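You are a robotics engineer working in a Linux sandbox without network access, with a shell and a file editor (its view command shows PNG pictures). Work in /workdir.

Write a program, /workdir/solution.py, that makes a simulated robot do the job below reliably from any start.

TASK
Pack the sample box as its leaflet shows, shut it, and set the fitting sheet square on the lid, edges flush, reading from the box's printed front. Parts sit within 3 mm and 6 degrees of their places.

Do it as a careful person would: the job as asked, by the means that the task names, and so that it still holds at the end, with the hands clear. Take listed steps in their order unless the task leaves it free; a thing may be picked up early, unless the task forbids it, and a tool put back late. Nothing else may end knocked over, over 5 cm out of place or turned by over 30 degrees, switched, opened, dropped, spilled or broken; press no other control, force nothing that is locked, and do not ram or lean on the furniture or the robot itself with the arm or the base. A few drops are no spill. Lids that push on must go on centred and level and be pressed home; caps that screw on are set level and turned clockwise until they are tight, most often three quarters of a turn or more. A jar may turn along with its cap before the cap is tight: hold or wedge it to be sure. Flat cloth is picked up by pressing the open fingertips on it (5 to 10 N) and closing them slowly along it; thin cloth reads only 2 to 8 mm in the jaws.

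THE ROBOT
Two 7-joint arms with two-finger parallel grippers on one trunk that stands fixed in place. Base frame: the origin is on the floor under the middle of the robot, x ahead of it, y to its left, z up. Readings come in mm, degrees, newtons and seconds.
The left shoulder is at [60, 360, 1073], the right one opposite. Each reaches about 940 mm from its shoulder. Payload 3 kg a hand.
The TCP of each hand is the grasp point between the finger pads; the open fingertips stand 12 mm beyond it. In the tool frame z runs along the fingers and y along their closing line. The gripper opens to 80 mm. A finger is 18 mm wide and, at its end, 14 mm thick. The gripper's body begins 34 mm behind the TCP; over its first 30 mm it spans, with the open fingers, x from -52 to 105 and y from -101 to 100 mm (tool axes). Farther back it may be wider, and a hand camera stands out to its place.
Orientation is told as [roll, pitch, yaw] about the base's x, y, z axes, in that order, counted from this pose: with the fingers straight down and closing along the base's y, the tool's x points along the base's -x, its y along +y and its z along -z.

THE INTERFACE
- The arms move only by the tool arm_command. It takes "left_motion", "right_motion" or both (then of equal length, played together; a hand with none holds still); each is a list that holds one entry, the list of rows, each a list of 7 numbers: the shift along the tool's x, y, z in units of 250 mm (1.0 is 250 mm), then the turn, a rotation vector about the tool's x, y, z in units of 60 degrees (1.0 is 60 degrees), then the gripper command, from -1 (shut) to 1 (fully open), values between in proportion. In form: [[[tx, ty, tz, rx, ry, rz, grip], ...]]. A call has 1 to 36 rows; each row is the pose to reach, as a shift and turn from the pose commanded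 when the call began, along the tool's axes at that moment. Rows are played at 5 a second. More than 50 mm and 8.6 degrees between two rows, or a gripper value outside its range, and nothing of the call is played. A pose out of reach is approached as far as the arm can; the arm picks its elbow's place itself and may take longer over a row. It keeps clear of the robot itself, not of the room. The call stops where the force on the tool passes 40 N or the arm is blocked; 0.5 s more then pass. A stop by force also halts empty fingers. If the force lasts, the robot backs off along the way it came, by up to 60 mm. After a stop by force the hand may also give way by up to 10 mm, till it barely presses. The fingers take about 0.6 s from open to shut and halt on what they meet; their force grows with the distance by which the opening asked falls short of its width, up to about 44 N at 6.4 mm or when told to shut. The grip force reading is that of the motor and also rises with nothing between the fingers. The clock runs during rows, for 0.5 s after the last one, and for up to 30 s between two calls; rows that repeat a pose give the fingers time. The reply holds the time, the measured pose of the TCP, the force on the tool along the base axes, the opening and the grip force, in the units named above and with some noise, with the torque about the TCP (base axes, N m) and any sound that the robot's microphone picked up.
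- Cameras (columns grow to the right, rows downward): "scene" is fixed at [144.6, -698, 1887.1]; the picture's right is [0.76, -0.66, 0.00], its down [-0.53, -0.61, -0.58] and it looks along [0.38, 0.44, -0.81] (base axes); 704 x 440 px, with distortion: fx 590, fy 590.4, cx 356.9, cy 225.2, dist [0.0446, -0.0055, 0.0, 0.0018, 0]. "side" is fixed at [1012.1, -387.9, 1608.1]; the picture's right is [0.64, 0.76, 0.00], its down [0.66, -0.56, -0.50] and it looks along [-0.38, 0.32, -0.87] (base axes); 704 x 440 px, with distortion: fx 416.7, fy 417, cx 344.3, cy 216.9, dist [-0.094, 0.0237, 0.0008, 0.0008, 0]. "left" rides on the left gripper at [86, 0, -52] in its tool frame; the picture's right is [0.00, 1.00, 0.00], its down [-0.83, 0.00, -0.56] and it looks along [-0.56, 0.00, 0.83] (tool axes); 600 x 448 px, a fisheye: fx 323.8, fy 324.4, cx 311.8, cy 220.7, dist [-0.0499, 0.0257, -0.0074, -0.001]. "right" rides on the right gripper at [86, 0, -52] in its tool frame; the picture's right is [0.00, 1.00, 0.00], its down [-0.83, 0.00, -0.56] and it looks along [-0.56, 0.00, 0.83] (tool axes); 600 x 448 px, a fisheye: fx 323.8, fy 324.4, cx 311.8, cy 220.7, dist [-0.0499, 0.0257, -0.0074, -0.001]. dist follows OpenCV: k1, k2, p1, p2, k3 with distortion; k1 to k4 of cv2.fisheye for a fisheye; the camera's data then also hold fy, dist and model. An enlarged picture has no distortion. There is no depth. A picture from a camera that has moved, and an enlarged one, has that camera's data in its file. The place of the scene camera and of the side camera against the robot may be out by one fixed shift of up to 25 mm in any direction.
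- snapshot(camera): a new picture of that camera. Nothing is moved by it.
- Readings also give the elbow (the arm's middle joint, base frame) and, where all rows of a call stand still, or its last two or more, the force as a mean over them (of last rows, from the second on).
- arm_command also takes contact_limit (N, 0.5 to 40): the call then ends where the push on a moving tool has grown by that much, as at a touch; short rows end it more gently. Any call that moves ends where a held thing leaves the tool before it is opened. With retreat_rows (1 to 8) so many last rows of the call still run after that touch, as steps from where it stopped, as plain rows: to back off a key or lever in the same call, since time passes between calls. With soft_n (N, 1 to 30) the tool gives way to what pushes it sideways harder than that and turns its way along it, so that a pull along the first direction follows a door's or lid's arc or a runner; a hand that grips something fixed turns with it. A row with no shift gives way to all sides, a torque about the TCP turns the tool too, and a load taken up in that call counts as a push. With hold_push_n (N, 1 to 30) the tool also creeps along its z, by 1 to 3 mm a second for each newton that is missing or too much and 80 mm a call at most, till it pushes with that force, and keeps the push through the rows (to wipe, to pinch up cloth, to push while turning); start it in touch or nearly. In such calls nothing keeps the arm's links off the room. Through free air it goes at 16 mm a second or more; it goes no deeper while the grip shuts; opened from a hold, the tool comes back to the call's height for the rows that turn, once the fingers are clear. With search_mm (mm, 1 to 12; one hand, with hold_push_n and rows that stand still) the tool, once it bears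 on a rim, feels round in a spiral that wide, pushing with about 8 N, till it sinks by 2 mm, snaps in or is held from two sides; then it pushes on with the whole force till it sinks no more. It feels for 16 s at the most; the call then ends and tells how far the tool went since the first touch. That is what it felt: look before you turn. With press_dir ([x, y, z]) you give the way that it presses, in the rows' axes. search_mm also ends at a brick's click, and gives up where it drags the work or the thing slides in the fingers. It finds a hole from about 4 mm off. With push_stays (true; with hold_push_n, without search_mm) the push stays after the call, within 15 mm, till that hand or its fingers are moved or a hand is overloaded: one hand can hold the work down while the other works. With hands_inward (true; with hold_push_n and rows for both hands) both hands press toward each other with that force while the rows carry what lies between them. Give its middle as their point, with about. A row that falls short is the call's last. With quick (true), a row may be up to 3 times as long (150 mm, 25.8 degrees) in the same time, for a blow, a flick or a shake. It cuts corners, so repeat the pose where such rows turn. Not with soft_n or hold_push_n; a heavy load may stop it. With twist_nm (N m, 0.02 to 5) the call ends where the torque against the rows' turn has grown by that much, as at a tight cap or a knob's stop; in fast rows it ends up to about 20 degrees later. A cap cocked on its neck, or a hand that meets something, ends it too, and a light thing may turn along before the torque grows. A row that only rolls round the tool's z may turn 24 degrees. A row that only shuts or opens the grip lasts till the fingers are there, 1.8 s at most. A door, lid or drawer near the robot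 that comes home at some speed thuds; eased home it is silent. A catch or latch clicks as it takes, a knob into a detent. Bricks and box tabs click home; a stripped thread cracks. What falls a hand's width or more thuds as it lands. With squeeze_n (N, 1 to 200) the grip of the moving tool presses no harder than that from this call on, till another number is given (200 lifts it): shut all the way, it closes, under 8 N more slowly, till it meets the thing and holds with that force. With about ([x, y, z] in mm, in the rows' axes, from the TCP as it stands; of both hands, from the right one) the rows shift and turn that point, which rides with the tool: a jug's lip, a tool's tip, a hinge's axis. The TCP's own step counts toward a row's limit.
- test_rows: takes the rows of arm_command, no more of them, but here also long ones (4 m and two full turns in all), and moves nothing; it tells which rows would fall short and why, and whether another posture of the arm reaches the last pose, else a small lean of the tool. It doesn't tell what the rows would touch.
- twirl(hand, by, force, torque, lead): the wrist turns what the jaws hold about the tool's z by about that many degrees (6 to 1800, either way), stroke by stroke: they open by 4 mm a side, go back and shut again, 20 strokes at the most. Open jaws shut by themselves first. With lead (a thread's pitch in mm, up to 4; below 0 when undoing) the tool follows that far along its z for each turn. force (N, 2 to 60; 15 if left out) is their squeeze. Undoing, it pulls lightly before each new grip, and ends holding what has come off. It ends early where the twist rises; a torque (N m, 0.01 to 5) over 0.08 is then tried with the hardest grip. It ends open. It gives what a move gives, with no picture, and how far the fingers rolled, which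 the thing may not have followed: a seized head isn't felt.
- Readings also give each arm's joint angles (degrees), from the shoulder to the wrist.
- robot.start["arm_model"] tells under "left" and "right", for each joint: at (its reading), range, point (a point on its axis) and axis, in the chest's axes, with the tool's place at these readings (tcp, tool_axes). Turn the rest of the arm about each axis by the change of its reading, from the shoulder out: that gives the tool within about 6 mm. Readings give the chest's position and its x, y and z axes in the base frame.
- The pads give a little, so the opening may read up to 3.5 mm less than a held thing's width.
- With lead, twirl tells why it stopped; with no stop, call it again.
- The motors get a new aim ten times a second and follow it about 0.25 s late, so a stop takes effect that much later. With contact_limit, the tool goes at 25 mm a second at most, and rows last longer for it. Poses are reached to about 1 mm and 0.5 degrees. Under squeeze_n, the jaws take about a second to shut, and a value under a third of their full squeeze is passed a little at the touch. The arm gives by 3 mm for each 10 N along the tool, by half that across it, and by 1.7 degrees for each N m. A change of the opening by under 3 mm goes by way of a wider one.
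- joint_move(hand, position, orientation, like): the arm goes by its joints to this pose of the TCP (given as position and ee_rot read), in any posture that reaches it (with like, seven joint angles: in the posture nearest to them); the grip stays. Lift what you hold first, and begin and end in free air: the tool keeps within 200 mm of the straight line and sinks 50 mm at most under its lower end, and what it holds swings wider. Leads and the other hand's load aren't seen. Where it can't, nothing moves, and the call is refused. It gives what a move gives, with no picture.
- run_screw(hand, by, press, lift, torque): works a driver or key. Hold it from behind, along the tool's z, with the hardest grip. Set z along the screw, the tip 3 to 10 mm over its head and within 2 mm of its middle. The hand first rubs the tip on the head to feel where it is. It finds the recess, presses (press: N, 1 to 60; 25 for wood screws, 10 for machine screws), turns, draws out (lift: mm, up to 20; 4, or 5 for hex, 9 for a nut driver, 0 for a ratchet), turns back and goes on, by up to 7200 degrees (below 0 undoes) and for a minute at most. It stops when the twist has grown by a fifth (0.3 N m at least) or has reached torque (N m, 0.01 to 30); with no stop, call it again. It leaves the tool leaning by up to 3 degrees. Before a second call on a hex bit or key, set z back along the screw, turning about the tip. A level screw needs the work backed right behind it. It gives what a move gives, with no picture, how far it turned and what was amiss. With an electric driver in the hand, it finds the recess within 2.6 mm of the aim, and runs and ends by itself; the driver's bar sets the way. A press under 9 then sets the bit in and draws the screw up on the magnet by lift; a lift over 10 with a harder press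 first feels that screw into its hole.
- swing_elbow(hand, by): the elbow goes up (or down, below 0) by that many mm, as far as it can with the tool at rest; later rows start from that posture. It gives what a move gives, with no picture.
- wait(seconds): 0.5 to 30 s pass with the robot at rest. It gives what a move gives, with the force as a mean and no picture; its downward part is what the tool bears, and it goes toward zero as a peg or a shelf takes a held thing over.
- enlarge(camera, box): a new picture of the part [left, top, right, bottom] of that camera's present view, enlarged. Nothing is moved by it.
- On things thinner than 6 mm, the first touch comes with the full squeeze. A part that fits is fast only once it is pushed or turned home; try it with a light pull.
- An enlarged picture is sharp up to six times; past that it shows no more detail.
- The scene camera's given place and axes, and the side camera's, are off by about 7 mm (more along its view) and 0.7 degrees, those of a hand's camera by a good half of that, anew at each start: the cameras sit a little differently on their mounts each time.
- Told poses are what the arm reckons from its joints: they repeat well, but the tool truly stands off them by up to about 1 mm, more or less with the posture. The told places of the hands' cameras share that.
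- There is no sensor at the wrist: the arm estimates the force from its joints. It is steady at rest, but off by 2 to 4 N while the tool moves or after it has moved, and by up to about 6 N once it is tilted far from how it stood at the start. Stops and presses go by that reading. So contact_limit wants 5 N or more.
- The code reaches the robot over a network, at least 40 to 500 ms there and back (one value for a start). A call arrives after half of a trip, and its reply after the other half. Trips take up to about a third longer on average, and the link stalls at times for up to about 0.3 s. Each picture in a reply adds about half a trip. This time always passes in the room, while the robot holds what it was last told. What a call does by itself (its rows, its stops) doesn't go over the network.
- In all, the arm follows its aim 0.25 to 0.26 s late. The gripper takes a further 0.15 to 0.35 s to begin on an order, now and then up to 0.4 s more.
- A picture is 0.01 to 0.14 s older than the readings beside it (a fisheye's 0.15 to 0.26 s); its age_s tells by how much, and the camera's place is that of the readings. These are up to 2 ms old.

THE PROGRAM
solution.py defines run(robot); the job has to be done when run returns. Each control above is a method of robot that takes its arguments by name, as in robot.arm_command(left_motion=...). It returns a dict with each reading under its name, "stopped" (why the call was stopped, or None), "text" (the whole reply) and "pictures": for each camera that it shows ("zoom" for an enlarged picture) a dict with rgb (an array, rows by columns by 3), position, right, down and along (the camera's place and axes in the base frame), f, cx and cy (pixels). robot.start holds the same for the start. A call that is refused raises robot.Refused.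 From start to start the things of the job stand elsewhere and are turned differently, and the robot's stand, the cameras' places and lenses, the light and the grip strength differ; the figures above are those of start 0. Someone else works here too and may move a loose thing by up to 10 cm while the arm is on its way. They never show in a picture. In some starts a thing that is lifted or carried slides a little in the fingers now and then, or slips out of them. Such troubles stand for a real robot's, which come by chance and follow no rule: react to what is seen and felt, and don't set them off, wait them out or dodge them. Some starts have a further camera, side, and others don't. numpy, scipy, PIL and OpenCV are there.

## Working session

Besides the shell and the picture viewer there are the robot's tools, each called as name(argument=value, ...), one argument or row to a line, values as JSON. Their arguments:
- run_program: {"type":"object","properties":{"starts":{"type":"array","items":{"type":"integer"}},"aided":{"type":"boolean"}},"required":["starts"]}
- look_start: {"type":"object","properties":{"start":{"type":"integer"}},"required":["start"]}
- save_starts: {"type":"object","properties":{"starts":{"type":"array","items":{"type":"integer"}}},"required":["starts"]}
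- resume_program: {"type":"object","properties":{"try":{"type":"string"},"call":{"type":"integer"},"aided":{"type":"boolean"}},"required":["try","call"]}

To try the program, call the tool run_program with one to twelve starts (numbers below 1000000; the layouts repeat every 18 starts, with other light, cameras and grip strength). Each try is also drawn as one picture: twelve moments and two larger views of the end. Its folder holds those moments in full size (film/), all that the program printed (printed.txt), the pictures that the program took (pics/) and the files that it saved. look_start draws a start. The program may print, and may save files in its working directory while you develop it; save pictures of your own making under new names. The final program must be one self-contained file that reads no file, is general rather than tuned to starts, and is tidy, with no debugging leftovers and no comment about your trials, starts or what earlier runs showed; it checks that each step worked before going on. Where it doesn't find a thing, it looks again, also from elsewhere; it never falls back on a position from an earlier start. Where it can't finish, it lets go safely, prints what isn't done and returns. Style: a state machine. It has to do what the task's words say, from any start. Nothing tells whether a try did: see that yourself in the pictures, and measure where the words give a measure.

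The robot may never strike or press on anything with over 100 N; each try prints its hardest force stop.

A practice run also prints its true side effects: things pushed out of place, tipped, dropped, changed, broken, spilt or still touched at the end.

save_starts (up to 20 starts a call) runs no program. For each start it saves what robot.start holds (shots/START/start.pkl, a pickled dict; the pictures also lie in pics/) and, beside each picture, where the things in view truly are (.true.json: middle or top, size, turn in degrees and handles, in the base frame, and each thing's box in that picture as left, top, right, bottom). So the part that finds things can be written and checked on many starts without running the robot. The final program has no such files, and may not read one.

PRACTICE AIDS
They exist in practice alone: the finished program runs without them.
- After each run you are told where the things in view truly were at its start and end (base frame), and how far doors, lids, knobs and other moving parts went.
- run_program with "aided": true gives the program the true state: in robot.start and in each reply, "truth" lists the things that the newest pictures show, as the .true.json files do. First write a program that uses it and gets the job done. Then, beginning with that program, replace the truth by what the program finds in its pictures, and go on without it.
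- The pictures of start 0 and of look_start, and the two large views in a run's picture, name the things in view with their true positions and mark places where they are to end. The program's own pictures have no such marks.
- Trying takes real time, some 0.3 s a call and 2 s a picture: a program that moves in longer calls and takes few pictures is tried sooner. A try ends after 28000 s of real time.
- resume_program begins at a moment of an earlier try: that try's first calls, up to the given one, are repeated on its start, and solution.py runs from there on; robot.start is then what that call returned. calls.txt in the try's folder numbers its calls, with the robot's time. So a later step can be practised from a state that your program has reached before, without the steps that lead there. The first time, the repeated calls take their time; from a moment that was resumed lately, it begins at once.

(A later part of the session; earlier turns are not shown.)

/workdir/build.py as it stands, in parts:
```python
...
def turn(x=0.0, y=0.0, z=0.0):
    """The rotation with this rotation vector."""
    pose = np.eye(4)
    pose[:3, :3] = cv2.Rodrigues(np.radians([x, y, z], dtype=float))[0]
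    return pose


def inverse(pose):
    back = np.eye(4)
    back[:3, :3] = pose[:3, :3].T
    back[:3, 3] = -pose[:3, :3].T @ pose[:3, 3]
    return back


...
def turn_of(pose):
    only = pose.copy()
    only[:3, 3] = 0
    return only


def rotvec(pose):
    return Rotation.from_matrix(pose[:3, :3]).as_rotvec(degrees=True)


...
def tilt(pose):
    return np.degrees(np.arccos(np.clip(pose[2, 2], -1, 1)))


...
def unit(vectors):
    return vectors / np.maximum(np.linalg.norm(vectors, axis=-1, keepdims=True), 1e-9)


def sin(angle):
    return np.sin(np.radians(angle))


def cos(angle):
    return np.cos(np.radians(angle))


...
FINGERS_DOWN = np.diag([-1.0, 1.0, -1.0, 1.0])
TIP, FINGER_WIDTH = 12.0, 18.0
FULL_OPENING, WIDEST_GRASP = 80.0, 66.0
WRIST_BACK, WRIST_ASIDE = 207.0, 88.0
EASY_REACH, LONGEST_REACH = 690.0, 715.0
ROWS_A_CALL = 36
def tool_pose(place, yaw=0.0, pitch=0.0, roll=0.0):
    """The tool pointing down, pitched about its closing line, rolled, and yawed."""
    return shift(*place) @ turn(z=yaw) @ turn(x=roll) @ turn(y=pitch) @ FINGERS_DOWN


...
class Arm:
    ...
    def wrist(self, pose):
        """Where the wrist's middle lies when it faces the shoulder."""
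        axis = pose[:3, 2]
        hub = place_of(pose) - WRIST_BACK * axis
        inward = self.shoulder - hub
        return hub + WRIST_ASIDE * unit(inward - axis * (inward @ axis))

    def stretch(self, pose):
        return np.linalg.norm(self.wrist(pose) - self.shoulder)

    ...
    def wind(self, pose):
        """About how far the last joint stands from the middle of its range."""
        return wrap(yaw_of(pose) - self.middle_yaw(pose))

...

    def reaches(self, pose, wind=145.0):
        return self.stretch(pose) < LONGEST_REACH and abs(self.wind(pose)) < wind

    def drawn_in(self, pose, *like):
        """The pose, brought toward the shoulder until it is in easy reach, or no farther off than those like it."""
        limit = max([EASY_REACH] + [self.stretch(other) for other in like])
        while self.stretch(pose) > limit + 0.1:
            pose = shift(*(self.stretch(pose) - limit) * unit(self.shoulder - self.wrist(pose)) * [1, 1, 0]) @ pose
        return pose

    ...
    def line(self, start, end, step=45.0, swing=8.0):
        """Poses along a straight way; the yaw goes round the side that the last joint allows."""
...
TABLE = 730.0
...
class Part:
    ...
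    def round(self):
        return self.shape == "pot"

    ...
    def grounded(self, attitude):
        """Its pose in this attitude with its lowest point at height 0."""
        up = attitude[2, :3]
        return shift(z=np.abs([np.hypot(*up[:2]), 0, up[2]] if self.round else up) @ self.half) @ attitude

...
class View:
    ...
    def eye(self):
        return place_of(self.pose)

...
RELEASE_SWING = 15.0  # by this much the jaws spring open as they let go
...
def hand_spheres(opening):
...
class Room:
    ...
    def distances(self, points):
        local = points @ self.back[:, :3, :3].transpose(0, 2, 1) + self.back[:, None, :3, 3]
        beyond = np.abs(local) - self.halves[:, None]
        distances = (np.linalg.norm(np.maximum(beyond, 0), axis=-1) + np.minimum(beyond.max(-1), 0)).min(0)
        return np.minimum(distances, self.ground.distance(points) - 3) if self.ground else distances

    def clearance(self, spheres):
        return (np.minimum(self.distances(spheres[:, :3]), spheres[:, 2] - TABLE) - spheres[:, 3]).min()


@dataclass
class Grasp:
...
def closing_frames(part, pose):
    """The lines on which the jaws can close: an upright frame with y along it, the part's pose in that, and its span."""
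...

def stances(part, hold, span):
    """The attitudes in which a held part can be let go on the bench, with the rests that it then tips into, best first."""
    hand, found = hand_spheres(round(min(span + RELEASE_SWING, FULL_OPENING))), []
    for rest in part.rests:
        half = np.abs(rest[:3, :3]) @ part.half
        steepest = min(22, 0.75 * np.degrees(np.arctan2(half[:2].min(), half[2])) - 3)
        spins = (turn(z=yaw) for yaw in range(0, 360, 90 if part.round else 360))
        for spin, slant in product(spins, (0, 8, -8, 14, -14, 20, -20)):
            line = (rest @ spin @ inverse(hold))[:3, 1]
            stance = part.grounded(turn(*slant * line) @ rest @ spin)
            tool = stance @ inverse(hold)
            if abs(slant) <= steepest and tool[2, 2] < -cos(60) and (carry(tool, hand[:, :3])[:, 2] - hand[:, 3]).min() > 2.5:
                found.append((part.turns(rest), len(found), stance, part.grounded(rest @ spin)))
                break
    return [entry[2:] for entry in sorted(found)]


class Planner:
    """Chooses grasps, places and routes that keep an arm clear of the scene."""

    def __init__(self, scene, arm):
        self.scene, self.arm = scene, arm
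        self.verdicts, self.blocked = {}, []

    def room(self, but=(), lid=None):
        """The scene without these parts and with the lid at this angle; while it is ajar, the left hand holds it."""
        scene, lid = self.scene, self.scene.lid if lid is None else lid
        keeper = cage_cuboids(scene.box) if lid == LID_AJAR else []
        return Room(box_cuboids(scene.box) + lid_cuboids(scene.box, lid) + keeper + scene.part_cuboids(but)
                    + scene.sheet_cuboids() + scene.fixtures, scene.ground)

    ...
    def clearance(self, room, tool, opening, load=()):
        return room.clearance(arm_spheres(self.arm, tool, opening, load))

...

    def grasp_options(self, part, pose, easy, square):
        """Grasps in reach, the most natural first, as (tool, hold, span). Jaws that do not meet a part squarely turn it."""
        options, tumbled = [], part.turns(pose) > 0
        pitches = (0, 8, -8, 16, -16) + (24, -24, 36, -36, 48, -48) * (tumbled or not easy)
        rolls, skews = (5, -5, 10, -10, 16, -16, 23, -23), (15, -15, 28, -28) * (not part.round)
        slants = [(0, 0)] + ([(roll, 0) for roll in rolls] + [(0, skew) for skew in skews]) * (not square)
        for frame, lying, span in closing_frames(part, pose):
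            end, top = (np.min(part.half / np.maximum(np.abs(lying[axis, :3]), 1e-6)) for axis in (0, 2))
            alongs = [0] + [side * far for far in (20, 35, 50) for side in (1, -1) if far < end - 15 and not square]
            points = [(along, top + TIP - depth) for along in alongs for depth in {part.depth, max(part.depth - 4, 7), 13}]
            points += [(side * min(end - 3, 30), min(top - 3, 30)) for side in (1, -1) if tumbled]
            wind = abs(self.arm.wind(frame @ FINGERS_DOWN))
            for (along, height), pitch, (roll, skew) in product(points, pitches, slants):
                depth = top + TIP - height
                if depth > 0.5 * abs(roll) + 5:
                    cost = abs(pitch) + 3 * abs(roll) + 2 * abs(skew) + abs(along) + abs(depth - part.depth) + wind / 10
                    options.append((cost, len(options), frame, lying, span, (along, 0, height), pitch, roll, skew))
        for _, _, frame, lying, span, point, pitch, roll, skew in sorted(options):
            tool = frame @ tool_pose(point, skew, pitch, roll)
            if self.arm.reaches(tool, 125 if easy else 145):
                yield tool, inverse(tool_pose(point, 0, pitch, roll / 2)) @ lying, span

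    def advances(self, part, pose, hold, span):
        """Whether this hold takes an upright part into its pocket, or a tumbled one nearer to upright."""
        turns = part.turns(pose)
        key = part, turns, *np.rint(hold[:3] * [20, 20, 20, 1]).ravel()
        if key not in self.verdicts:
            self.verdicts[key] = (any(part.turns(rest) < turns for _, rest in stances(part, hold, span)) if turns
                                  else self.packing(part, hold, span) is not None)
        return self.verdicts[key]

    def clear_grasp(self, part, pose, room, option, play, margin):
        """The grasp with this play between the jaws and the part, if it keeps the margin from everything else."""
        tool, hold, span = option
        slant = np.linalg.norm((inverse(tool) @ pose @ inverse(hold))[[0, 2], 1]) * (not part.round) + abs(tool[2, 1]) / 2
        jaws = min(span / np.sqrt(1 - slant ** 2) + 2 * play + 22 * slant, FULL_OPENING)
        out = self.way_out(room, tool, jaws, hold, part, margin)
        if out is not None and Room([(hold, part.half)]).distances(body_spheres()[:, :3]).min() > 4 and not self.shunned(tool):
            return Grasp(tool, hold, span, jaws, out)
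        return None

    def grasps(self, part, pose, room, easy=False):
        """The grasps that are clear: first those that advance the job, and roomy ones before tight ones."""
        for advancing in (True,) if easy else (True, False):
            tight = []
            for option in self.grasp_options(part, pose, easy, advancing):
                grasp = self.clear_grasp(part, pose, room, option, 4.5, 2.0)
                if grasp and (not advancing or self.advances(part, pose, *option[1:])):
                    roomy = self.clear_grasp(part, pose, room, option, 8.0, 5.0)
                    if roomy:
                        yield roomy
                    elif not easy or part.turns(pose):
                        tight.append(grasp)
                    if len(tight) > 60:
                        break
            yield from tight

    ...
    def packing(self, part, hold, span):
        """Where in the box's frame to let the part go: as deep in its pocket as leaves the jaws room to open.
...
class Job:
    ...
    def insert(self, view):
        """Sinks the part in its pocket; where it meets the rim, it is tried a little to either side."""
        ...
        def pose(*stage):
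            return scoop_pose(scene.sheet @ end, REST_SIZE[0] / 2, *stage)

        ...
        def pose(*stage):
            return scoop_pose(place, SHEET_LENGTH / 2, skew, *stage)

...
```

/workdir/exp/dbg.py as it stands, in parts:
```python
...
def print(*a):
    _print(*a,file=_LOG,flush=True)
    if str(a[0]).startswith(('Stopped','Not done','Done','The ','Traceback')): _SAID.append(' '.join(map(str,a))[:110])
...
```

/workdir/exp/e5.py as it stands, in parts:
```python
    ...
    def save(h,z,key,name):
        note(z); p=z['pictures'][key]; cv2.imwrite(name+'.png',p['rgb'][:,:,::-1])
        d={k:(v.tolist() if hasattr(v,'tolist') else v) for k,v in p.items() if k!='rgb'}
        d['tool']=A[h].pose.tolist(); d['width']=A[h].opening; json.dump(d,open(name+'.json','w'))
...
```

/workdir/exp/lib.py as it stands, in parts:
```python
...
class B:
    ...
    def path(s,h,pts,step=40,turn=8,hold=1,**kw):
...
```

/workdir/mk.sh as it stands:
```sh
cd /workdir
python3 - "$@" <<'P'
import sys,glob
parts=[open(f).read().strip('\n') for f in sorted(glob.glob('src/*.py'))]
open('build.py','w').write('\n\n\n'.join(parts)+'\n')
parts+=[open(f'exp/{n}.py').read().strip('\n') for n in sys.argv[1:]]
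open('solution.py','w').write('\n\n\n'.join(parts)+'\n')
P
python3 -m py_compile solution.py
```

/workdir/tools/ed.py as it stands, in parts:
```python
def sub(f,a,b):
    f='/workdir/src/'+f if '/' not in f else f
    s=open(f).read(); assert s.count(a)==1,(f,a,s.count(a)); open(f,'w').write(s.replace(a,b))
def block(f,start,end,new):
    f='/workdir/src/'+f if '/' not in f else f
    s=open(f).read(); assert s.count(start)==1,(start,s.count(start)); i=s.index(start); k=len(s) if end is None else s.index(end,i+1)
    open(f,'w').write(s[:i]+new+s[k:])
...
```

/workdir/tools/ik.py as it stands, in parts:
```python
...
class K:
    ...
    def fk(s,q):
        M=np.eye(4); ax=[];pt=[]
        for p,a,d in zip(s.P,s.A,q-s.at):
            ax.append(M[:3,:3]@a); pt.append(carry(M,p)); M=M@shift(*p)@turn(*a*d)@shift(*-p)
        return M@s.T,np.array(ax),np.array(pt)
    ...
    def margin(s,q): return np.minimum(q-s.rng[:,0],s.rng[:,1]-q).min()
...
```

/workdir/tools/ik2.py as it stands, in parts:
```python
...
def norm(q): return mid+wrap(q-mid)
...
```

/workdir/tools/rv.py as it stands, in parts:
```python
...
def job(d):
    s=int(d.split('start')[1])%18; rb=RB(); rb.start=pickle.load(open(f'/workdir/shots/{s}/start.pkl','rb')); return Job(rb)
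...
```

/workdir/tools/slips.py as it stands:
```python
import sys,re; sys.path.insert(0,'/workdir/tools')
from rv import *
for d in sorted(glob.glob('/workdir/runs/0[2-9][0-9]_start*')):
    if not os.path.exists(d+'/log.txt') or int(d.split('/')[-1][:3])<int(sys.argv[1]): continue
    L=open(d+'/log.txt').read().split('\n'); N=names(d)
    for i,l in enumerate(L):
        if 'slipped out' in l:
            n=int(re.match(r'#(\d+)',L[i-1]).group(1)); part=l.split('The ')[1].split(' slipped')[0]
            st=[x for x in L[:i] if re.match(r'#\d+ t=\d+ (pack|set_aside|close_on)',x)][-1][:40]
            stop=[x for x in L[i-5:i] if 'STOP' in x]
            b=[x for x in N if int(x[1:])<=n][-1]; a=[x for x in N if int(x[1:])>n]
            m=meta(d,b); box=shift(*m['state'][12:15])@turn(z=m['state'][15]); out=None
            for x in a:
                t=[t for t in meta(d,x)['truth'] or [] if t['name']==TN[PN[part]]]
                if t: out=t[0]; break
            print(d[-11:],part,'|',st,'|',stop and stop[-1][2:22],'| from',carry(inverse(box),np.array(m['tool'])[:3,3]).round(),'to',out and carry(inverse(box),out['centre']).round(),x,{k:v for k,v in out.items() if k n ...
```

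```bash
cd /workdir; cat exp/flip1.py; cat tools/rv.py; cat tools/t_rest.py; cat tools/ed.py; ls runs | tail -30; ls tools
```

```text
exec(open('/workdir/exp/dbg.py').read()) if False else None
def _cyl(half,eye):
    r,z=half[0]-0.3,half[2]; found=[]
    for s in (1,-1):
        c=circle(0,0,s*z,r,32); found.append(c if s*eye[2]>z else c[facing(c,eye)>0.1])
    d=np.hypot(*eye[:2])
    if d>3*r:
        for w in (1,-1):
            a=np.degrees(np.arctan2(eye[1],eye[0])+w*np.arccos(r/d)); o=np.array([cos(a),sin(a),0]); found.append(stroke(o*r-UP*z,o*r+UP*z,o))
    return found
def _outl(p,eye): return np.concatenate(_cyl(p.half,eye) if p.round else cuboid_edges(p.half-0.2,eye))
def _fitp(s,part,pose,views,doubt=2.5):
    pose,fit=fit_level(views,part.outline,pose,spread(doubt,doubt,0.4,0.01 if part.round and abs(pose[2,2])>.9 else 60*doubt/part.size[0]+1),s.screens([part]))
    return pose
def run(robot):
    j=_J[0]=Job(_R(robot)); sc=j.scene; j.survey(); Part.outline=_outl; Scene.fit_part=_fitp
    rec=[]
    def shots(p,fake):
        at=place_of(sc.loose[p]); base=j.right.middle_yaw(tool_pose(at))
        for k,(yaw,sl,dist) in enumerate(((-100,35,190),(-10,35,190),(80,35,190),(0,0,200))):
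            yaw+=base; eye=at+dist*np.array([-sin(sl)*cos(yaw),-sin(sl)*sin(yaw),cos(sl)])
            t=j.right.viewpoint(eye,yaw,sl)
            if j.planner.clearance(j.planner.room(),t,80)<5: t=shift(z=60)@t
            j.travel(j.right,t,80.); v=j.look(j.right); rec.append(dict(view=v.name,part=p.name,pose=(sc.loose[p]@fake).tolist()))
            c=v.pixels(place_of(sc.loose[p])); h=110 if p.shape=='rail' else 65
            if k in (0,2):
                z=j.robot.enlarge(camera='right',box=[int(max(c[0]-h,0)),int(max(c[1]-h,0)),int(min(c[0]+h,599)),int(min(c[1]+h,447))])['pictures']['zoom']; cv2.imwrite('z'+v.name+'.png',z['rgb'][:,:,::-1])
        print('  truth',_T.get(_TN[p.name]),'mine',_f(sc.loose[p]@fake)); json.dump(rec,open('rests.json','w'))
    order=[PARTS[i] for i in ORDER[round(sc.box[1,3])%2*0]]
    for p in order:
        fake=np.eye(4)
        try:
            for rnd in range(2):
                sc.loose[p]=sc.loose[p]@turn(x=180); fake=turn(x=180)@fake
                for _ in range(4):
                    if p.turns(sc.loose[p])==0: break
                    j.part=p; j.planner.verdicts.clear(); j.attempts.clear(); st=j.pick()
                    if st!=j.carry: print('pick failed'); continue
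                    j.check_hold(); st=j.set_aside
                    while st==j.set_aside: st=st()
                    if st!=j.choose: raise Trouble('dropped')
                    if rnd==0 or p.turns(sc.loose[p]): shots(p,fake)
        except Exception: print(traceback.format_exc()); j.let_go()
    _print('ok')
ORDER=[[2,4,5,0]]
import sys; sys.path.insert(0,'/workdir/tools')
from ds import *
import pickle,os
np.set_printoptions(precision=2,suppress=True,linewidth=200)
class RB: pass
PN={p.name:p for p in PARTS}
def rundir(n,s=None): return sorted(glob.glob(f'/workdir/runs/{int(n):03d}_start{"*" if s is None else s}'))[0]
def meta(d,n): return json.load(open(f'{d}/{n}.json'))
def names(d): return sorted(os.path.basename(f)[:-5] for f in glob.glob(d+'/v[0-9]*.json'))
def job(d):
    s=int(d.split('start')[1])%18; rb=RB(); rb.start=pickle.load(open(f'/workdir/shots/{s}/start.pkl','rb')); return Job(rb)
def survey(d):
    j=job(d); sc=j.scene; views=[]
    for n in names(d):
        if meta(d,n)['loose']: break
        v=loadview(f'{d}/{n}'); v.name=n; v.shows_box=sc.take_in(v); views.append(v)
    for F in FIXTURES: sc.find_fixture(F,views)
    j.find_sheet([v for v in views if v.hand=='left']); j.take_stock(views)
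    return j,views
def restore(j,d,n):
    m=meta(d,n); sc=j.scene; sc.state=np.array(m['state']); sc.cover=np.array(m['cover']); sc.lid=m['lid']
    sc.packed={PN[k]:np.array(x) for k,x in m['packed'].items()}; sc.loose={PN[k]:np.array(x) for k,x in m['loose'].items()}
    sc.sheet=m['sheet'] and np.array(m['sheet']); sc.rest=m['rest'] and np.array(m['rest']); sc.bench={k:np.array(x) for k,x in m['bench'].items()}
    j.part=m['part'] and PN[m['part']]; j.hold=m['hold'] and np.array(m['hold'])
    if sc.ground is None: sc.ground=Ground(sc.box)
    v=loadview(f'{d}/{n}'); v.name=n; (j.right if v.hand=='right' else j.left).pose=v.tool
    return v,m
def hmap(j,things=(),k=3):
    g=j.scene.ground; g.distance(np.zeros(3)); H=(g.distances<0).sum(2)*6
    im=cv2.applyColorMap(np.uint8(np.clip(H*1.5,0,255)),cv2.COLORMAP_JET); im[(H==0)&g.bench]=(120,150,170); im=cv2.resize(im,None,fx=k,fy=k,interpolation=0)
    for t in things:
        if 'size' in t:
            c=carry(inverse(g.frame)@shift(*t['centre'])@turn(z=t['yaw']),np.array([[1,1,0],[1,-1,0],[-1,-1,0],[-1,1,0]])*t['size']/2)
            cv2.polylines(im,[np.int32((c[:,1::-1]-[MAP_ZONE[1][0],MAP_ZONE[0][0]])/6*k+k/2)],True,(255,255,255))
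    return np.ascontiguousarray(im[::-1,::-1]),H
import sys; sys.path.insert(0,'/workdir/tools')
from rv import *
d=rundir(29); j,_=survey(d); sc=j.scene; Z=sorted(glob.glob(d+'/pics/*zoom.json')); k=0; R=json.load(open(d+'/rests.json'))
for g in range(0,len(R),4):
    views=[]; line=[]
    for r in R[g:g+4]:
        n=r['view']; v,m=restore(j,d,n); p=PN[r['part']]; sc.take_in(v)
        if os.path.exists(f'{d}/z{n}.png'): v.add_zoom(loadpic(Z[k][:-5])); k+=1
        t=[t for t in m['truth'] if t['name']==TN[p]][0]; true=np.array(r['pose']); true[:3,3]=t['centre']
        if abs(tilt(true)-t['tilt'])>20: true=truepose(t,p)
        for q in list(sc.loose):
            u=[u for u in m['truth'] if u['name']==TN[q]]
            if u and q is not p and np.linalg.norm(place_of(sc.loose[q])-u[0]['centre'])>5: sc.loose[q]=truepose(u[0],q)
        views.append(v); t0=time.time()
        for vs in ([v],views)[len(views)==1:]:
            S=sc.sightings(p,vs,shift(*t['centre'][:2],TABLE)@shift(30,-20),((-120,120),(-120,120)),p.rests[::2]); pose,mk=sc.likeliest(p,S,vs)
            line.append('none' if pose is None else f"{np.linalg.norm(place_of(pose)-t['centre']):.0f}/{np.degrees(np.arccos(np.clip(pose[:3,2]@true[:3,2],-1,1))):.0f}{ {True:'M',None:'?'}[mk] }")
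        line[-1]+=' |'
    print(n,p.name,t['tilt'],*line,[round(s[0],2) for s in S],round(time.time()-t0,1))
def sub(f,a,b):
    f='/workdir/src/'+f if '/' not in f else f
    s=open(f).read(); assert s.count(a)==1,(f,a,s.count(a)); open(f,'w').write(s.replace(a,b))
def block(f,start,end,new):
    f='/workdir/src/'+f if '/' not in f else f
    s=open(f).read(); assert s.count(start)==1,(start,s.count(start)); i=s.index(start); k=len(s) if end is None else s.index(end,i+1)
    open(f,'w').write(s[:i]+new+s[k:])
B,TH,V,S,P,J='10_base.py','20_things.py','30_vision.py','40_scene.py','50_plan.py','60_job.py'
023_start3
024_start0
024_start10
025_start1
025_start10
025_start11
025_start12
025_start13
025_start14
025_start15
025_start3
025_start4
025_start5
025_start7
025_start9
026_start13
027_start1
027_start11
027_start13
027_start16
027_start5
027_start9
028_start10
028_start15
028_start17
028_start2
028_start6
028_start7
028_start8
029_start8
cam.py
ds.py
ed.py
fx.py
hb.py
hv.py
hv2.py
ik.py
ik2.py
ik3.py
mc.py
measure_box.py
mk_marks.py
mont.py
pl.py
pv.py
rel.py
rv.py
slips.py
t7.py
t8.py
t9.py
t_rest.py
tr.py
truth.py
why.py
```

```bash
cd /workdir; cat tools/ik.py | head -80; cat tools/pl.py; python3 tools/slips.py 20 2>&1 | tail -30
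```

```text
import sys; sys.path.insert(0,'/workdir/tools')
from rv import *
class K:
    def __init__(s,name,start=0):
        st=pickle.load(open(f'/workdir/shots/{start}/start.pkl','rb')); m=st['arm_model'][name]
        s.at=np.array(m['at']); s.rng=np.array(m['range']); s.P=np.array(m['point'])+st['chest position']; s.A=unit(np.array(m['axis']))
        s.T=shift(*(np.array(m['tcp'])+st['chest position'])); s.T[:3,:3]=np.array(m['tool_axes']).T
    def fk(s,q):
        M=np.eye(4); ax=[];pt=[]
        for p,a,d in zip(s.P,s.A,q-s.at):
            ax.append(M[:3,:3]@a); pt.append(carry(M,p)); M=M@shift(*p)@turn(*a*d)@shift(*-p)
        return M@s.T,np.array(ax),np.array(pt)
    def ik(s,T,q,n=60,clip=True):
        q=np.array(q,float)
        for _ in range(n):
            M,ax,pt=s.fk(q); e=np.r_[(T-M)[:3,3]/300,np.radians(rotvec(turn_of(T)@inverse(turn_of(M))))]
            if np.linalg.norm(e)<2e-3: return q
            Jm=np.vstack([np.cross(ax,M[:3,3]-pt).T/300,ax.T]); d=np.degrees(Jm.T@np.linalg.solve(Jm@Jm.T+1e-3*np.eye(6),e))
            q+=d*min(1,25/np.abs(d).max())
            if clip: q=np.clip(q,*s.rng.T)
        return None
    def margin(s,q): return np.minimum(q-s.rng[:,0],s.rng[:,1]-q).min()
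def truth(s):
    T={}
    for f in glob.glob(f'/workdir/shots/{s}/pics/*.true.json'):
        z=json.load(open(f))
        for t in (z if isinstance(z,list) else z.get('things',[])): T[t['name']]=t
    return T
if __name__=='__main__':
    k=K('left'); rg=np.random.default_rng(0)
    for s in map(int,sys.argv[1:]):
        t=truth(s)['fitting sheet']; sh=shift(*t['centre'][:2],766)@turn(z=wrap(t['yaw'],180))
        Ps=[shift(-35)@scoop_pose(sh,72.5,0,42,80)]+[scoop_pose(sh,72.5,*g) for g in SCOOP]; Ps.append(shift(z=70)@Ps[-1])
        R=[]
        for _ in range(60):
            q=k.ik(Ps[3],rg.uniform(*k.rng.T))
            if q is None: continue
            Q=[k.ik(p,q) for p in Ps]
            if any(x is None for x in Q): continue
            el=k.fk(q)[2][3]
            R.append((min(map(k.margin,Q)),Q[0].round(),Q[-2].round(),el.round()))
        R.sort(key=lambda r:-r[0]); print(s,t['centre'][:2],t['yaw'],len(R))
        for r in R[:3]: print('   ',round(r[0]),*r[1:])
"""offline: first plan for each part in each dataset"""
import sys; sys.path.insert(0,'/workdir/tools')
from rv import *
import t8,functools
def scenes(only=None):
    done=set()
    for d in sorted(glob.glob('/workdir/runs/0[2-9][0-9]_start*'),reverse=True)+SETS:
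        s=int(d.split('start')[1])%18
        if s in done or (only and s not in only): continue
        f=f'/tmp/scene_{os.path.basename(d)}.pkl'
        if '/009_' not in d and len(names(d))<11: continue
        done.add(s); j=job(d)
        if not os.path.exists(f):
            if '/009_' in d: k=t8.setup(d)[0]
            else:
                k,_=survey(d); T0={t['name']:t for n in names(d)[:10] for t in meta(d,n)['truth'] or []}
                for p in PARTS:
                    if p not in k.scene.loose and TN[p] in T0: k.scene.loose[p]=truepose(T0[TN[p]],p)
            pickle.dump(k.scene.__dict__,open(f,'wb'))
        j.scene.__dict__.update(pickle.load(open(f,'rb')))
        for a in (j.right,j.left): a.can_follow=lambda *a:True
        yield s,j
def desc(j,p,g):
    if not g: return '-'
    y,l=yaw_and_lean(g.tool); adv=j.planner.advances(p,j.scene.loose[p],g.hold,g.span)
    sk=wrap(yaw_of(g.tool)-heading(j.scene.loose[p]),90)*(not p.round)
    return (f's{sk:.0f}' if abs(sk)>9 else 'D' if adv and abs(l[0])<1 and abs(g.hold[0,3])<8 else 'i')+(f'({l[0]:.0f},{l[1]:.0f})' if np.abs(l).max()>1 else '')+('t' if g.jaws-g.span<15.9 else '')
if __name__=='__main__':
  for s,j in sorted(scenes(list(map(int,sys.argv[1:])))):
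    t=time.time(); out=[]; sc=j.scene
    for p in PARTS:
        if p not in sc.loose: out.append('?'); continue
        for q in j.planners.values(): q.verdicts.clear()
        r='NONE'
        for lid in (150,22):
            tc=j.tactic(p,lid)
            if tc:
                j.arm=tc[1]; r='L'*(lid<100)+'<'*(j.arm is j.left)+('drag' if tc[0]==j.drag else 'O:'+tc[2].name[:3] if tc[2] is not p else desc(j,p,j.planner.best_grasp(p,lid=lid))); break
        j.arm=j.right
        j.planner.verdicts.clear()
        easy=[o for o in j.planner.grasp_options(p,shift(600,-250,730+p.half[2])@turn(z=90*(p.shape!='pack')),True,True) if j.planner.advances(p,np.eye(4),o[1],o[2])]
        out.append(r+('' if easy else '!NOPACK')); sc.packed[p]=p.seat(); del sc.loose[p]
    print(s,out,round(time.time()-t,1),flush=True)
/025_start4 medium block | #128 t=257 close_on  44 [-0.  0. -0.] ja | #135 STOP stopped in | from [ -81. -169.   82.] to [ -83. -167.   11.] v139 {'size': [50.0, 34.0, 23.0], 'yaw': 135.0, 'tilt': 0, 'foot_top_z': [730.0, 753.0]}
/025_start4 medium block | #150 t=286 pack medium block r | #151 STOP stopped in | from [ -85. -167.   61.] to [ -53. -126.   17.] v155 {'size': [50.0, 34.0, 23.0], 'yaw': -176.0, 'tilt': 90, 'foot_top_z': [730.0, 764.0]}
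/027_start9 medium block | #122 t=257 set_aside medium block r | #124 STOP in row 6 ( | from [ -26. -287.   62.] to [ -37. -234.   11.] v128 {'size': [50.0, 34.0, 23.0], 'yaw': -106.0, 'tilt': 0, 'foot_top_z': [730.0, 753.0]}
/027_start9 orange pack | #215 t=398 set_aside orange pack r | #217 STOP in row 26  | from [ 100. -158.   63.] to [  76. -195.   13.] v221 {'size': [50.0, 28.0, 24.0], 'yaw': -51.0, 'tilt': 0, 'foot_top_z': [730.0, 754.0]}
028_start10 rail | #35 t=67 pack rail r | #36 STOP in row 7 (r | from [ 142. -295.   58.] to [ 157. -297.   10.] v040 {'size': [140.0, 20.0, 20.0], 'yaw': -85.0, 'tilt': 90, 'foot_top_z': [730.0, 750.0]}
028_start10 white pot | #190 t=289 pack white pot r | #191 STOP in row 10  | from [  64. -308.   65.] to [  86. -354.   13.] v195 {'size': [26.0, 26.0, 26.0], 'yaw': -177.0, 'tilt': 180, 'foot_top_z': [730.0, 756.0]}
/028_start2 medium block | #119 t=192 pack medium block r | #120 STOP in row 7 ( | from [ -43. -249.   63.] to [ -57. -220.   11.] v124 {'size': [50.0, 34.0, 23.0], 'yaw': 69.0, 'tilt': 0, 'foot_top_z': [730.0, 753.0]}
/028_start7 medium block | #74 t=124 close_on  -33 [ 0. -0. -0.] ja | #81 STOP in row 6 (r | from [ -89. -257.   82.] to [ -87. -252.   11.] v085 {'size': [50.0, 34.0, 23.0], 'yaw': 156.0, 'tilt': 0, 'foot_top_z': [730.0, 753.0]}
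/028_start7 white pot | #247 t=447 pack white pot r | #248 STOP in row 14  | from [ -86. -278.   61.] to [ -22. -291.   13.] v252 {'size': [26.0, 26.0, 26.0], 'yaw': 32.0, 'tilt': 90, 'foot_top_z': [725.0, 761.0]}
```

```bash
cd /workdir; sh mk.sh; cat > /tmp/ease.py <<'E'
import sys; sys.path.insert(0,'/workdir/tools')
from ik import *
k=K('right'); print(k.rng.T)
j=job('/workdir/runs/029_start8'); a=j.right; rg=np.random.default_rng(0)
def flex(a,pose):
    out=a.wrist(pose)-a.shoulder; far=np.linalg.norm(out)
    droop=np.degrees(np.arccos(np.clip((393**2+far**2-327**2)/(2*393*far),-1,1))-np.arcsin(out[2]/far))+12
    return np.degrees(np.arctan2(-pose[2,2],pose[:3,2]@unit(out*[1,1,0])))-droop
def ik(T,q,n=12):
    for _ in range(n):
        M,ax,pt=k.fk(q); e=np.r_[(T-M)[:3,3]/300,np.radians(rotvec(turn_of(T)@inverse(turn_of(M))))]
        Jm=np.vstack([np.cross(ax,M[:3,3]-pt).T/300,ax.T]); W=np.diag([1,1,0.05,1,1,1,1]); d=np.degrees(W@Jm.T@np.linalg.solve(Jm@W@Jm.T+1e-3*np.eye(6),e)); q=q+d*min(1,15/np.abs(d).max())
        if np.linalg.norm(e)<3e-3: return q,True
    return q,False
R=[]
for _ in range(700):
    T=tool_pose((rg.uniform(380,820),rg.uniform(-400,100),750),rg.uniform(-180,180),rg.choice([-28,50,-42,42,0]))
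    if not a.reaches(T,150): continue
    q=k.at.copy(); S=k.T
    for p in a.line(S,T,40,10): q,ok=ik(p,q)
    R.append((flex(a,T),a.wind(T),a.stretch(T),tilt(T@FINGERS_DOWN),k.margin(q) if ok else -99,*q))
R=np.array(R); np.save('/tmp/ease.npy',R)
for lo,hi in ((-90,-30),(-30,-15),(-15,0),(0,15),(15,30),(30,60),(60,200)):
  for w0,w1 in ((-150,-125),(-125,-105),(-105,105),(105,125),(125,150)):
    s=R[(R[:,0]>=lo)&(R[:,0]<hi)&(R[:,1]>=w0)&(R[:,1]<w1)&(R[:,3]>10)]
    if len(s): print((lo,hi),(w0,w1),len(s),'bad',(s[:,4]<8).sum(),'noik',(s[:,4]==-99).sum(),'j5',np.abs(s[:,9]).max().round(),'j6',s[:,10].min().round(),'j7',s[:,11].min().round(),s[:,11].max().round())
E
python3 /tmp/ease.py
```

```text
[[-164.  -99. -164.    6. -164.  -33. -209.]
 [ 164.   99.  164.  174.  164.  179.  119.]]
(-90, -30) (-105, 105) 40 bad 23 noik 0 j5 188.0 j6 -80.0 j7 -175.0 168.0
(-90, -30) (105, 125) 8 bad 1 noik 0 j5 158.0 j6 14.0 j7 -33.0 -9.0
(-90, -30) (125, 150) 19 bad 19 noik 0 j5 210.0 j6 5.0 j7 -15.0 12.0
(-30, -15) (-125, -105) 1 bad 1 noik 0 j5 100.0 j6 44.0 j7 164.0 164.0
(-30, -15) (-105, 105) 29 bad 13 noik 0 j5 171.0 j6 1.0 j7 -173.0 161.0
(-30, -15) (125, 150) 2 bad 0 noik 0 j5 147.0 j6 5.0 j7 -54.0 -34.0
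(-15, 0) (-125, -105) 2 bad 2 noik 0 j5 97.0 j6 28.0 j7 144.0 150.0
(-15, 0) (-105, 105) 35 bad 4 noik 0 j5 99.0 j6 -12.0 j7 -157.0 126.0
(0, 15) (-150, -125) 13 bad 8 noik 0 j5 82.0 j6 31.0 j7 29.0 159.0
(0, 15) (-125, -105) 6 bad 6 noik 0 j5 78.0 j6 28.0 j7 117.0 134.0
(0, 15) (-105, 105) 34 bad 2 noik 0 j5 82.0 j6 4.0 j7 -162.0 117.0
(15, 30) (-150, -125) 6 bad 3 noik 0 j5 72.0 j6 37.0 j7 34.0 148.0
(15, 30) (-125, -105) 5 bad 3 noik 0 j5 72.0 j6 35.0 j7 11.0 124.0
(15, 30) (-105, 105) 19 bad 0 noik 0 j5 77.0 j6 29.0 j7 -167.0 89.0
(30, 60) (-150, -125) 19 bad 12 noik 0 j5 62.0 j6 44.0 j7 44.0 135.0
(30, 60) (-125, -105) 12 bad 0 noik 0 j5 59.0 j6 43.0 j7 15.0 111.0
(30, 60) (-105, 105) 59 bad 0 noik 0 j5 63.0 j6 40.0 j7 -171.0 75.0
(30, 60) (105, 125) 3 bad 0 noik 0 j5 22.0 j6 39.0 j7 -173.0 -169.0
(30, 60) (125, 150) 2 bad 0 noik 0 j5 12.0 j6 41.0 j7 -185.0 -185.0
(60, 200) (-125, -105) 2 bad 0 noik 0 j5 41.0 j6 72.0 j7 46.0 54.0
(60, 200) (-105, 105) 69 bad 0 noik 0 j5 53.0 j6 63.0 j7 -159.0 44.0
(60, 200) (105, 125) 10 bad 0 noik 0 j5 19.0 j6 61.0 j7 -173.0 -160.0
(60, 200) (125, 150) 17 bad 0 noik 0 j5 13.0 j6 61.0 j7 -189.0 -171.0
```

```bash
cd /workdir; cp -r src /tmp/src_c8a; (python3 tools/pl.py > /tmp/pl_before.txt 2>&1); cat /tmp/pl_before.txt; cat > /tmp/e1.py <<'E'
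import sys; sys.path.insert(0,'/workdir/tools')
from ed import *
sub(B,"WRIST_BACK, WRIST_ASIDE = 207.0, 88.0\n","UPPER_ARM, LOWER_ARM, WRIST_BACK, WRIST_ASIDE = 327.0, 393.0, 207.0, 88.0\n")
block(B,"    def reaches(self, pose, wind=145.0):","    def drawn_in(",'''    def flex(self, pose):
        """About how much more steeply than the forearm the tool points down."""
        out, far = self.wrist(pose) - self.shoulder, self.stretch(pose)
        droop = np.arccos((LOWER_ARM ** 2 + far ** 2 - UPPER_ARM ** 2) / (2 * LOWER_ARM * far)) - np.arcsin(out[2] / far)
        return np.degrees(np.arctan2(-pose[2, 2], pose[:3, 2] @ unit(out * [1, 1, 0])) - droop) - 12

    def reaches(self, pose, wind=145.0):
        """Whether the arm gets to the pose with its joints well inside their ranges; a leaning tool leaves less choice."""
        if self.stretch(pose) > LONGEST_REACH or abs(self.wind(pose)) > wind:
            return False
        return pose[2, 2] < -cos(20) or self.flex(pose) > max(3, (abs(self.wind(pose)) - 100) * 1.2)

''')
sub(P,'''    def clearance(self, spheres):
        return (np.minimum(self.distances(spheres[:, :3]), spheres[:, 2] - TABLE) - spheres[:, 3]).min()
''','''    def clearance(self, spheres):
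        """The bench top's height is known so well that a hair above it counts as room."""
        above = (spheres[:, 2] - spheres[:, 3]).min() - TABLE
        return min((self.distances(spheres[:, :3]) - spheres[:, 3]).min(), above + 4 * (above > 1.5))
''')
block(P,"def stances(","class Planner:",'''def stances(part, hold, span, spare=0.0):
    """The attitudes in which a held part can be let go on the bench, with the rests that it then tips into, best first.

    With something to spare, they still serve when the part sits a little differently in the fingers.
    """
    hand, found = hand_spheres(round(min(span + RELEASE_SWING, FULL_OPENING))), []
    for rest in part.rests:
        half = np.abs(rest[:3, :3]) @ part.half
        steepest = max(0.75 * np.degrees(np.arctan2(half[:2].min(), half[2])) - 3 - 3 * spare, 0)
        spins = (turn(z=yaw) for yaw in range(0, 360, 90 if part.round else 360))
        for spin, slant in product(spins, sorted(range(-30, 31, 3), key=abs)):
            line = (rest @ spin @ inverse(hold))[:3, 1]
            if abs(slant) > steepest or abs(line[2]) > sin(40):
                continue
            stance = part.grounded(turn(*slant * line) @ rest @ spin)
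            tool = stance @ inverse(hold)
            if tool[2, 2] < -cos(62 - 3 * spare) and (hand[:, :3] @ tool[2, :3] - hand[:, 3]).min() + tool[2, 3] > 2 + spare:
                found.append((part.turns(rest), len(found), stance, part.grounded(rest @ spin)))
                break
    return [entry[2:] for entry in sorted(found)]


''')
block(P,"    def grasp_options(","    def clear_grasp(",'''    def grasp_options(self, part, pose, easy, square):
        """Grasps in reach, the most natural first, as (tool, hold, span). Jaws that do not meet a part squarely turn it.

        A tumbled part is taken aslant near an upper edge, so that the hand can turn far before it meets the bench.
        """
        options, turning = [], square and part.turns(pose) > 0
        pitches = range(-48, 49, 6) if turning else (0, 8, -8, 16, -16) + (24, -24, 36, -36, 48, -48) * (not easy)
        rolls, skews = (5, -5, 10, -10, 16, -16, 23, -23), (15, -15, 28, -28) * (not part.round)
        slants = [(0, 0)] + ([(roll, 0) for roll in rolls] + [(0, skew) for skew in skews]) * (not square)
        for frame, lying, span in closing_frames(part, pose):
            end, top = (np.min(part.half / np.maximum(np.abs(lying[axis, :3]), 1e-6)) for axis in (0, 2))
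            if turning:
                alongs, heights = ([6] if part.round and abs(lying[axis, 2]) < 0.5 else [far - 22] if far > 50 else
                                   [far - 2, far - 5, far - 8] for axis, far in ((0, end), (2, top)))
                points = product([side * along for along in alongs for side in (1, -1)], heights)
            else:
                alongs = [0] + [side * far for far in (20, 35, 50) for side in (1, -1) if far < end - 15 and not square]
                points = product(alongs, [top + TIP - depth for depth in {part.depth, max(part.depth - 4, 7), 13}])
            wind = abs(self.arm.wind(frame @ FINGERS_DOWN))
            for (along, height), pitch, (roll, skew) in product(points, pitches, slants):
                depth = top + TIP - height
                if depth > 0.5 * abs(roll) + 5:
                    cost = (abs(abs(pitch) - 45) + abs(along) - end - depth if turning else
                            abs(pitch) + 3 * abs(roll) + 2 * abs(skew) + abs(along) + abs(depth - part.depth))
                    options.append((cost + wind / 10, len(options), frame, lying, span, (along, 0, height), pitch, roll, skew))
        for _, _, frame, lying, span, point, pitch, roll, skew in sorted(options):
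            tool = frame @ tool_pose(point, skew, pitch, roll)
            if self.arm.reaches(tool, 125 if easy else 145):
                yield tool, inverse(tool_pose(point, 0, pitch, roll / 2)) @ lying, span

    def advances(self, part, pose, hold, span):
        """Whether this hold takes an upright part into its pocket, or a tumbled one nearer to upright."""
        turns = part.turns(pose)
        key = part, turns, *np.rint(hold[:3] * [20, 20, 20, 1]).ravel()
        if key not in self.verdicts:
            self.verdicts[key] = (any(part.turns(rest) < turns for _, rest in stances(part, hold, span, 1.0)) if turns
                                  else self.packing(part, hold, span) is not None)
        return self.verdicts[key]

''')
sub(P,"elif not easy or part.turns(pose):","elif not easy:")
E
python3 /tmp/e1.py; sh mk.sh; (python3 tools/pl.py > /tmp/pl_after.txt 2>&1); diff /tmp/pl_before.txt /tmp/pl_after.txt | grep '^>'
```

```text
0 ['D', 'D', 'LD(0,8)', 'D', 'D', 'D', 'D'] 18.5
1 ['i(-5,0)', 'Dt', 'D', 'D(0,-24)', 'D(0,24)', 'D(-0,-8)', 'D'] 15.3
2 ['D', 'O:lar', 'D', 'D', 'D', 'Dt', 'D'] 15.8
3 ['D(-0,8)', 'LD(-0,-8)', 'D', 'D(-0,-8)', 'D', 'D', 'D'] 12.3
4 ['LD', 'D', 'D', 'D(-0,-16)', 'D', 'D', 'D(0,-8)'] 15.8
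5 ['D(0,-16)', 'Li(0,-8)', 'D', 'D', 'D', 'Dt', 'D'] 13.2
6 ['D(0,24)', 'D(0,16)', 'LD(-0,8)', 'D', 'D', 'D', 'D'] 13.7
7 ['i(0,-8)', 'D', 'D', 'LD', 'D(0,-24)', 'D', 'D'] 15.6
8 ['D', 'D', 'D', 'D', 'D', 'D', 'D'] 9.9
9 ['D', 'LD', 's15(0,48)', 'D(0,8)', 'Dt', 'i(-0,36)', 'D(0,-24)'] 24.8
10 ['D', 'D(-0,-16)', 'D(0,-8)', 'D', 'D(-0,-8)', 'D', 'D'] 10.9
11 ['s28(-0,24)', 's15(0,-16)', 'D', 'LD(0,8)', 'D', 'D', 'D'] 12.8
12 ['i', 'D', 'D', 'D', 'D', 'D', 'D'] 9.7
13 ['s15(0,-24)', 'D', 'D(0,24)', 'D', 'D', 'D(0,-8)', 'LD'] 25.7
14 ['i', 'D', 'D', 'Li(0,-8)', 'D', 'D', 'i(-0,36)'] 27.6
15 ['i(-5,24)', 'D', 'D(-0,24)', 'i', 'D', 'Dt', 'LD(0,24)'] 20.3
16 ['s28(-0,-24)', 'D', 'D', 'D', 'D', 'D', 'D'] 15.3
17 ['LD(0,8)', 'D', 'D', 'i', 'D', 'Dt', 'D'] 25.1
Still running in the background as job /tmp/bash_jobs.1000/48a4802ef4e5 (pid 7658).
```

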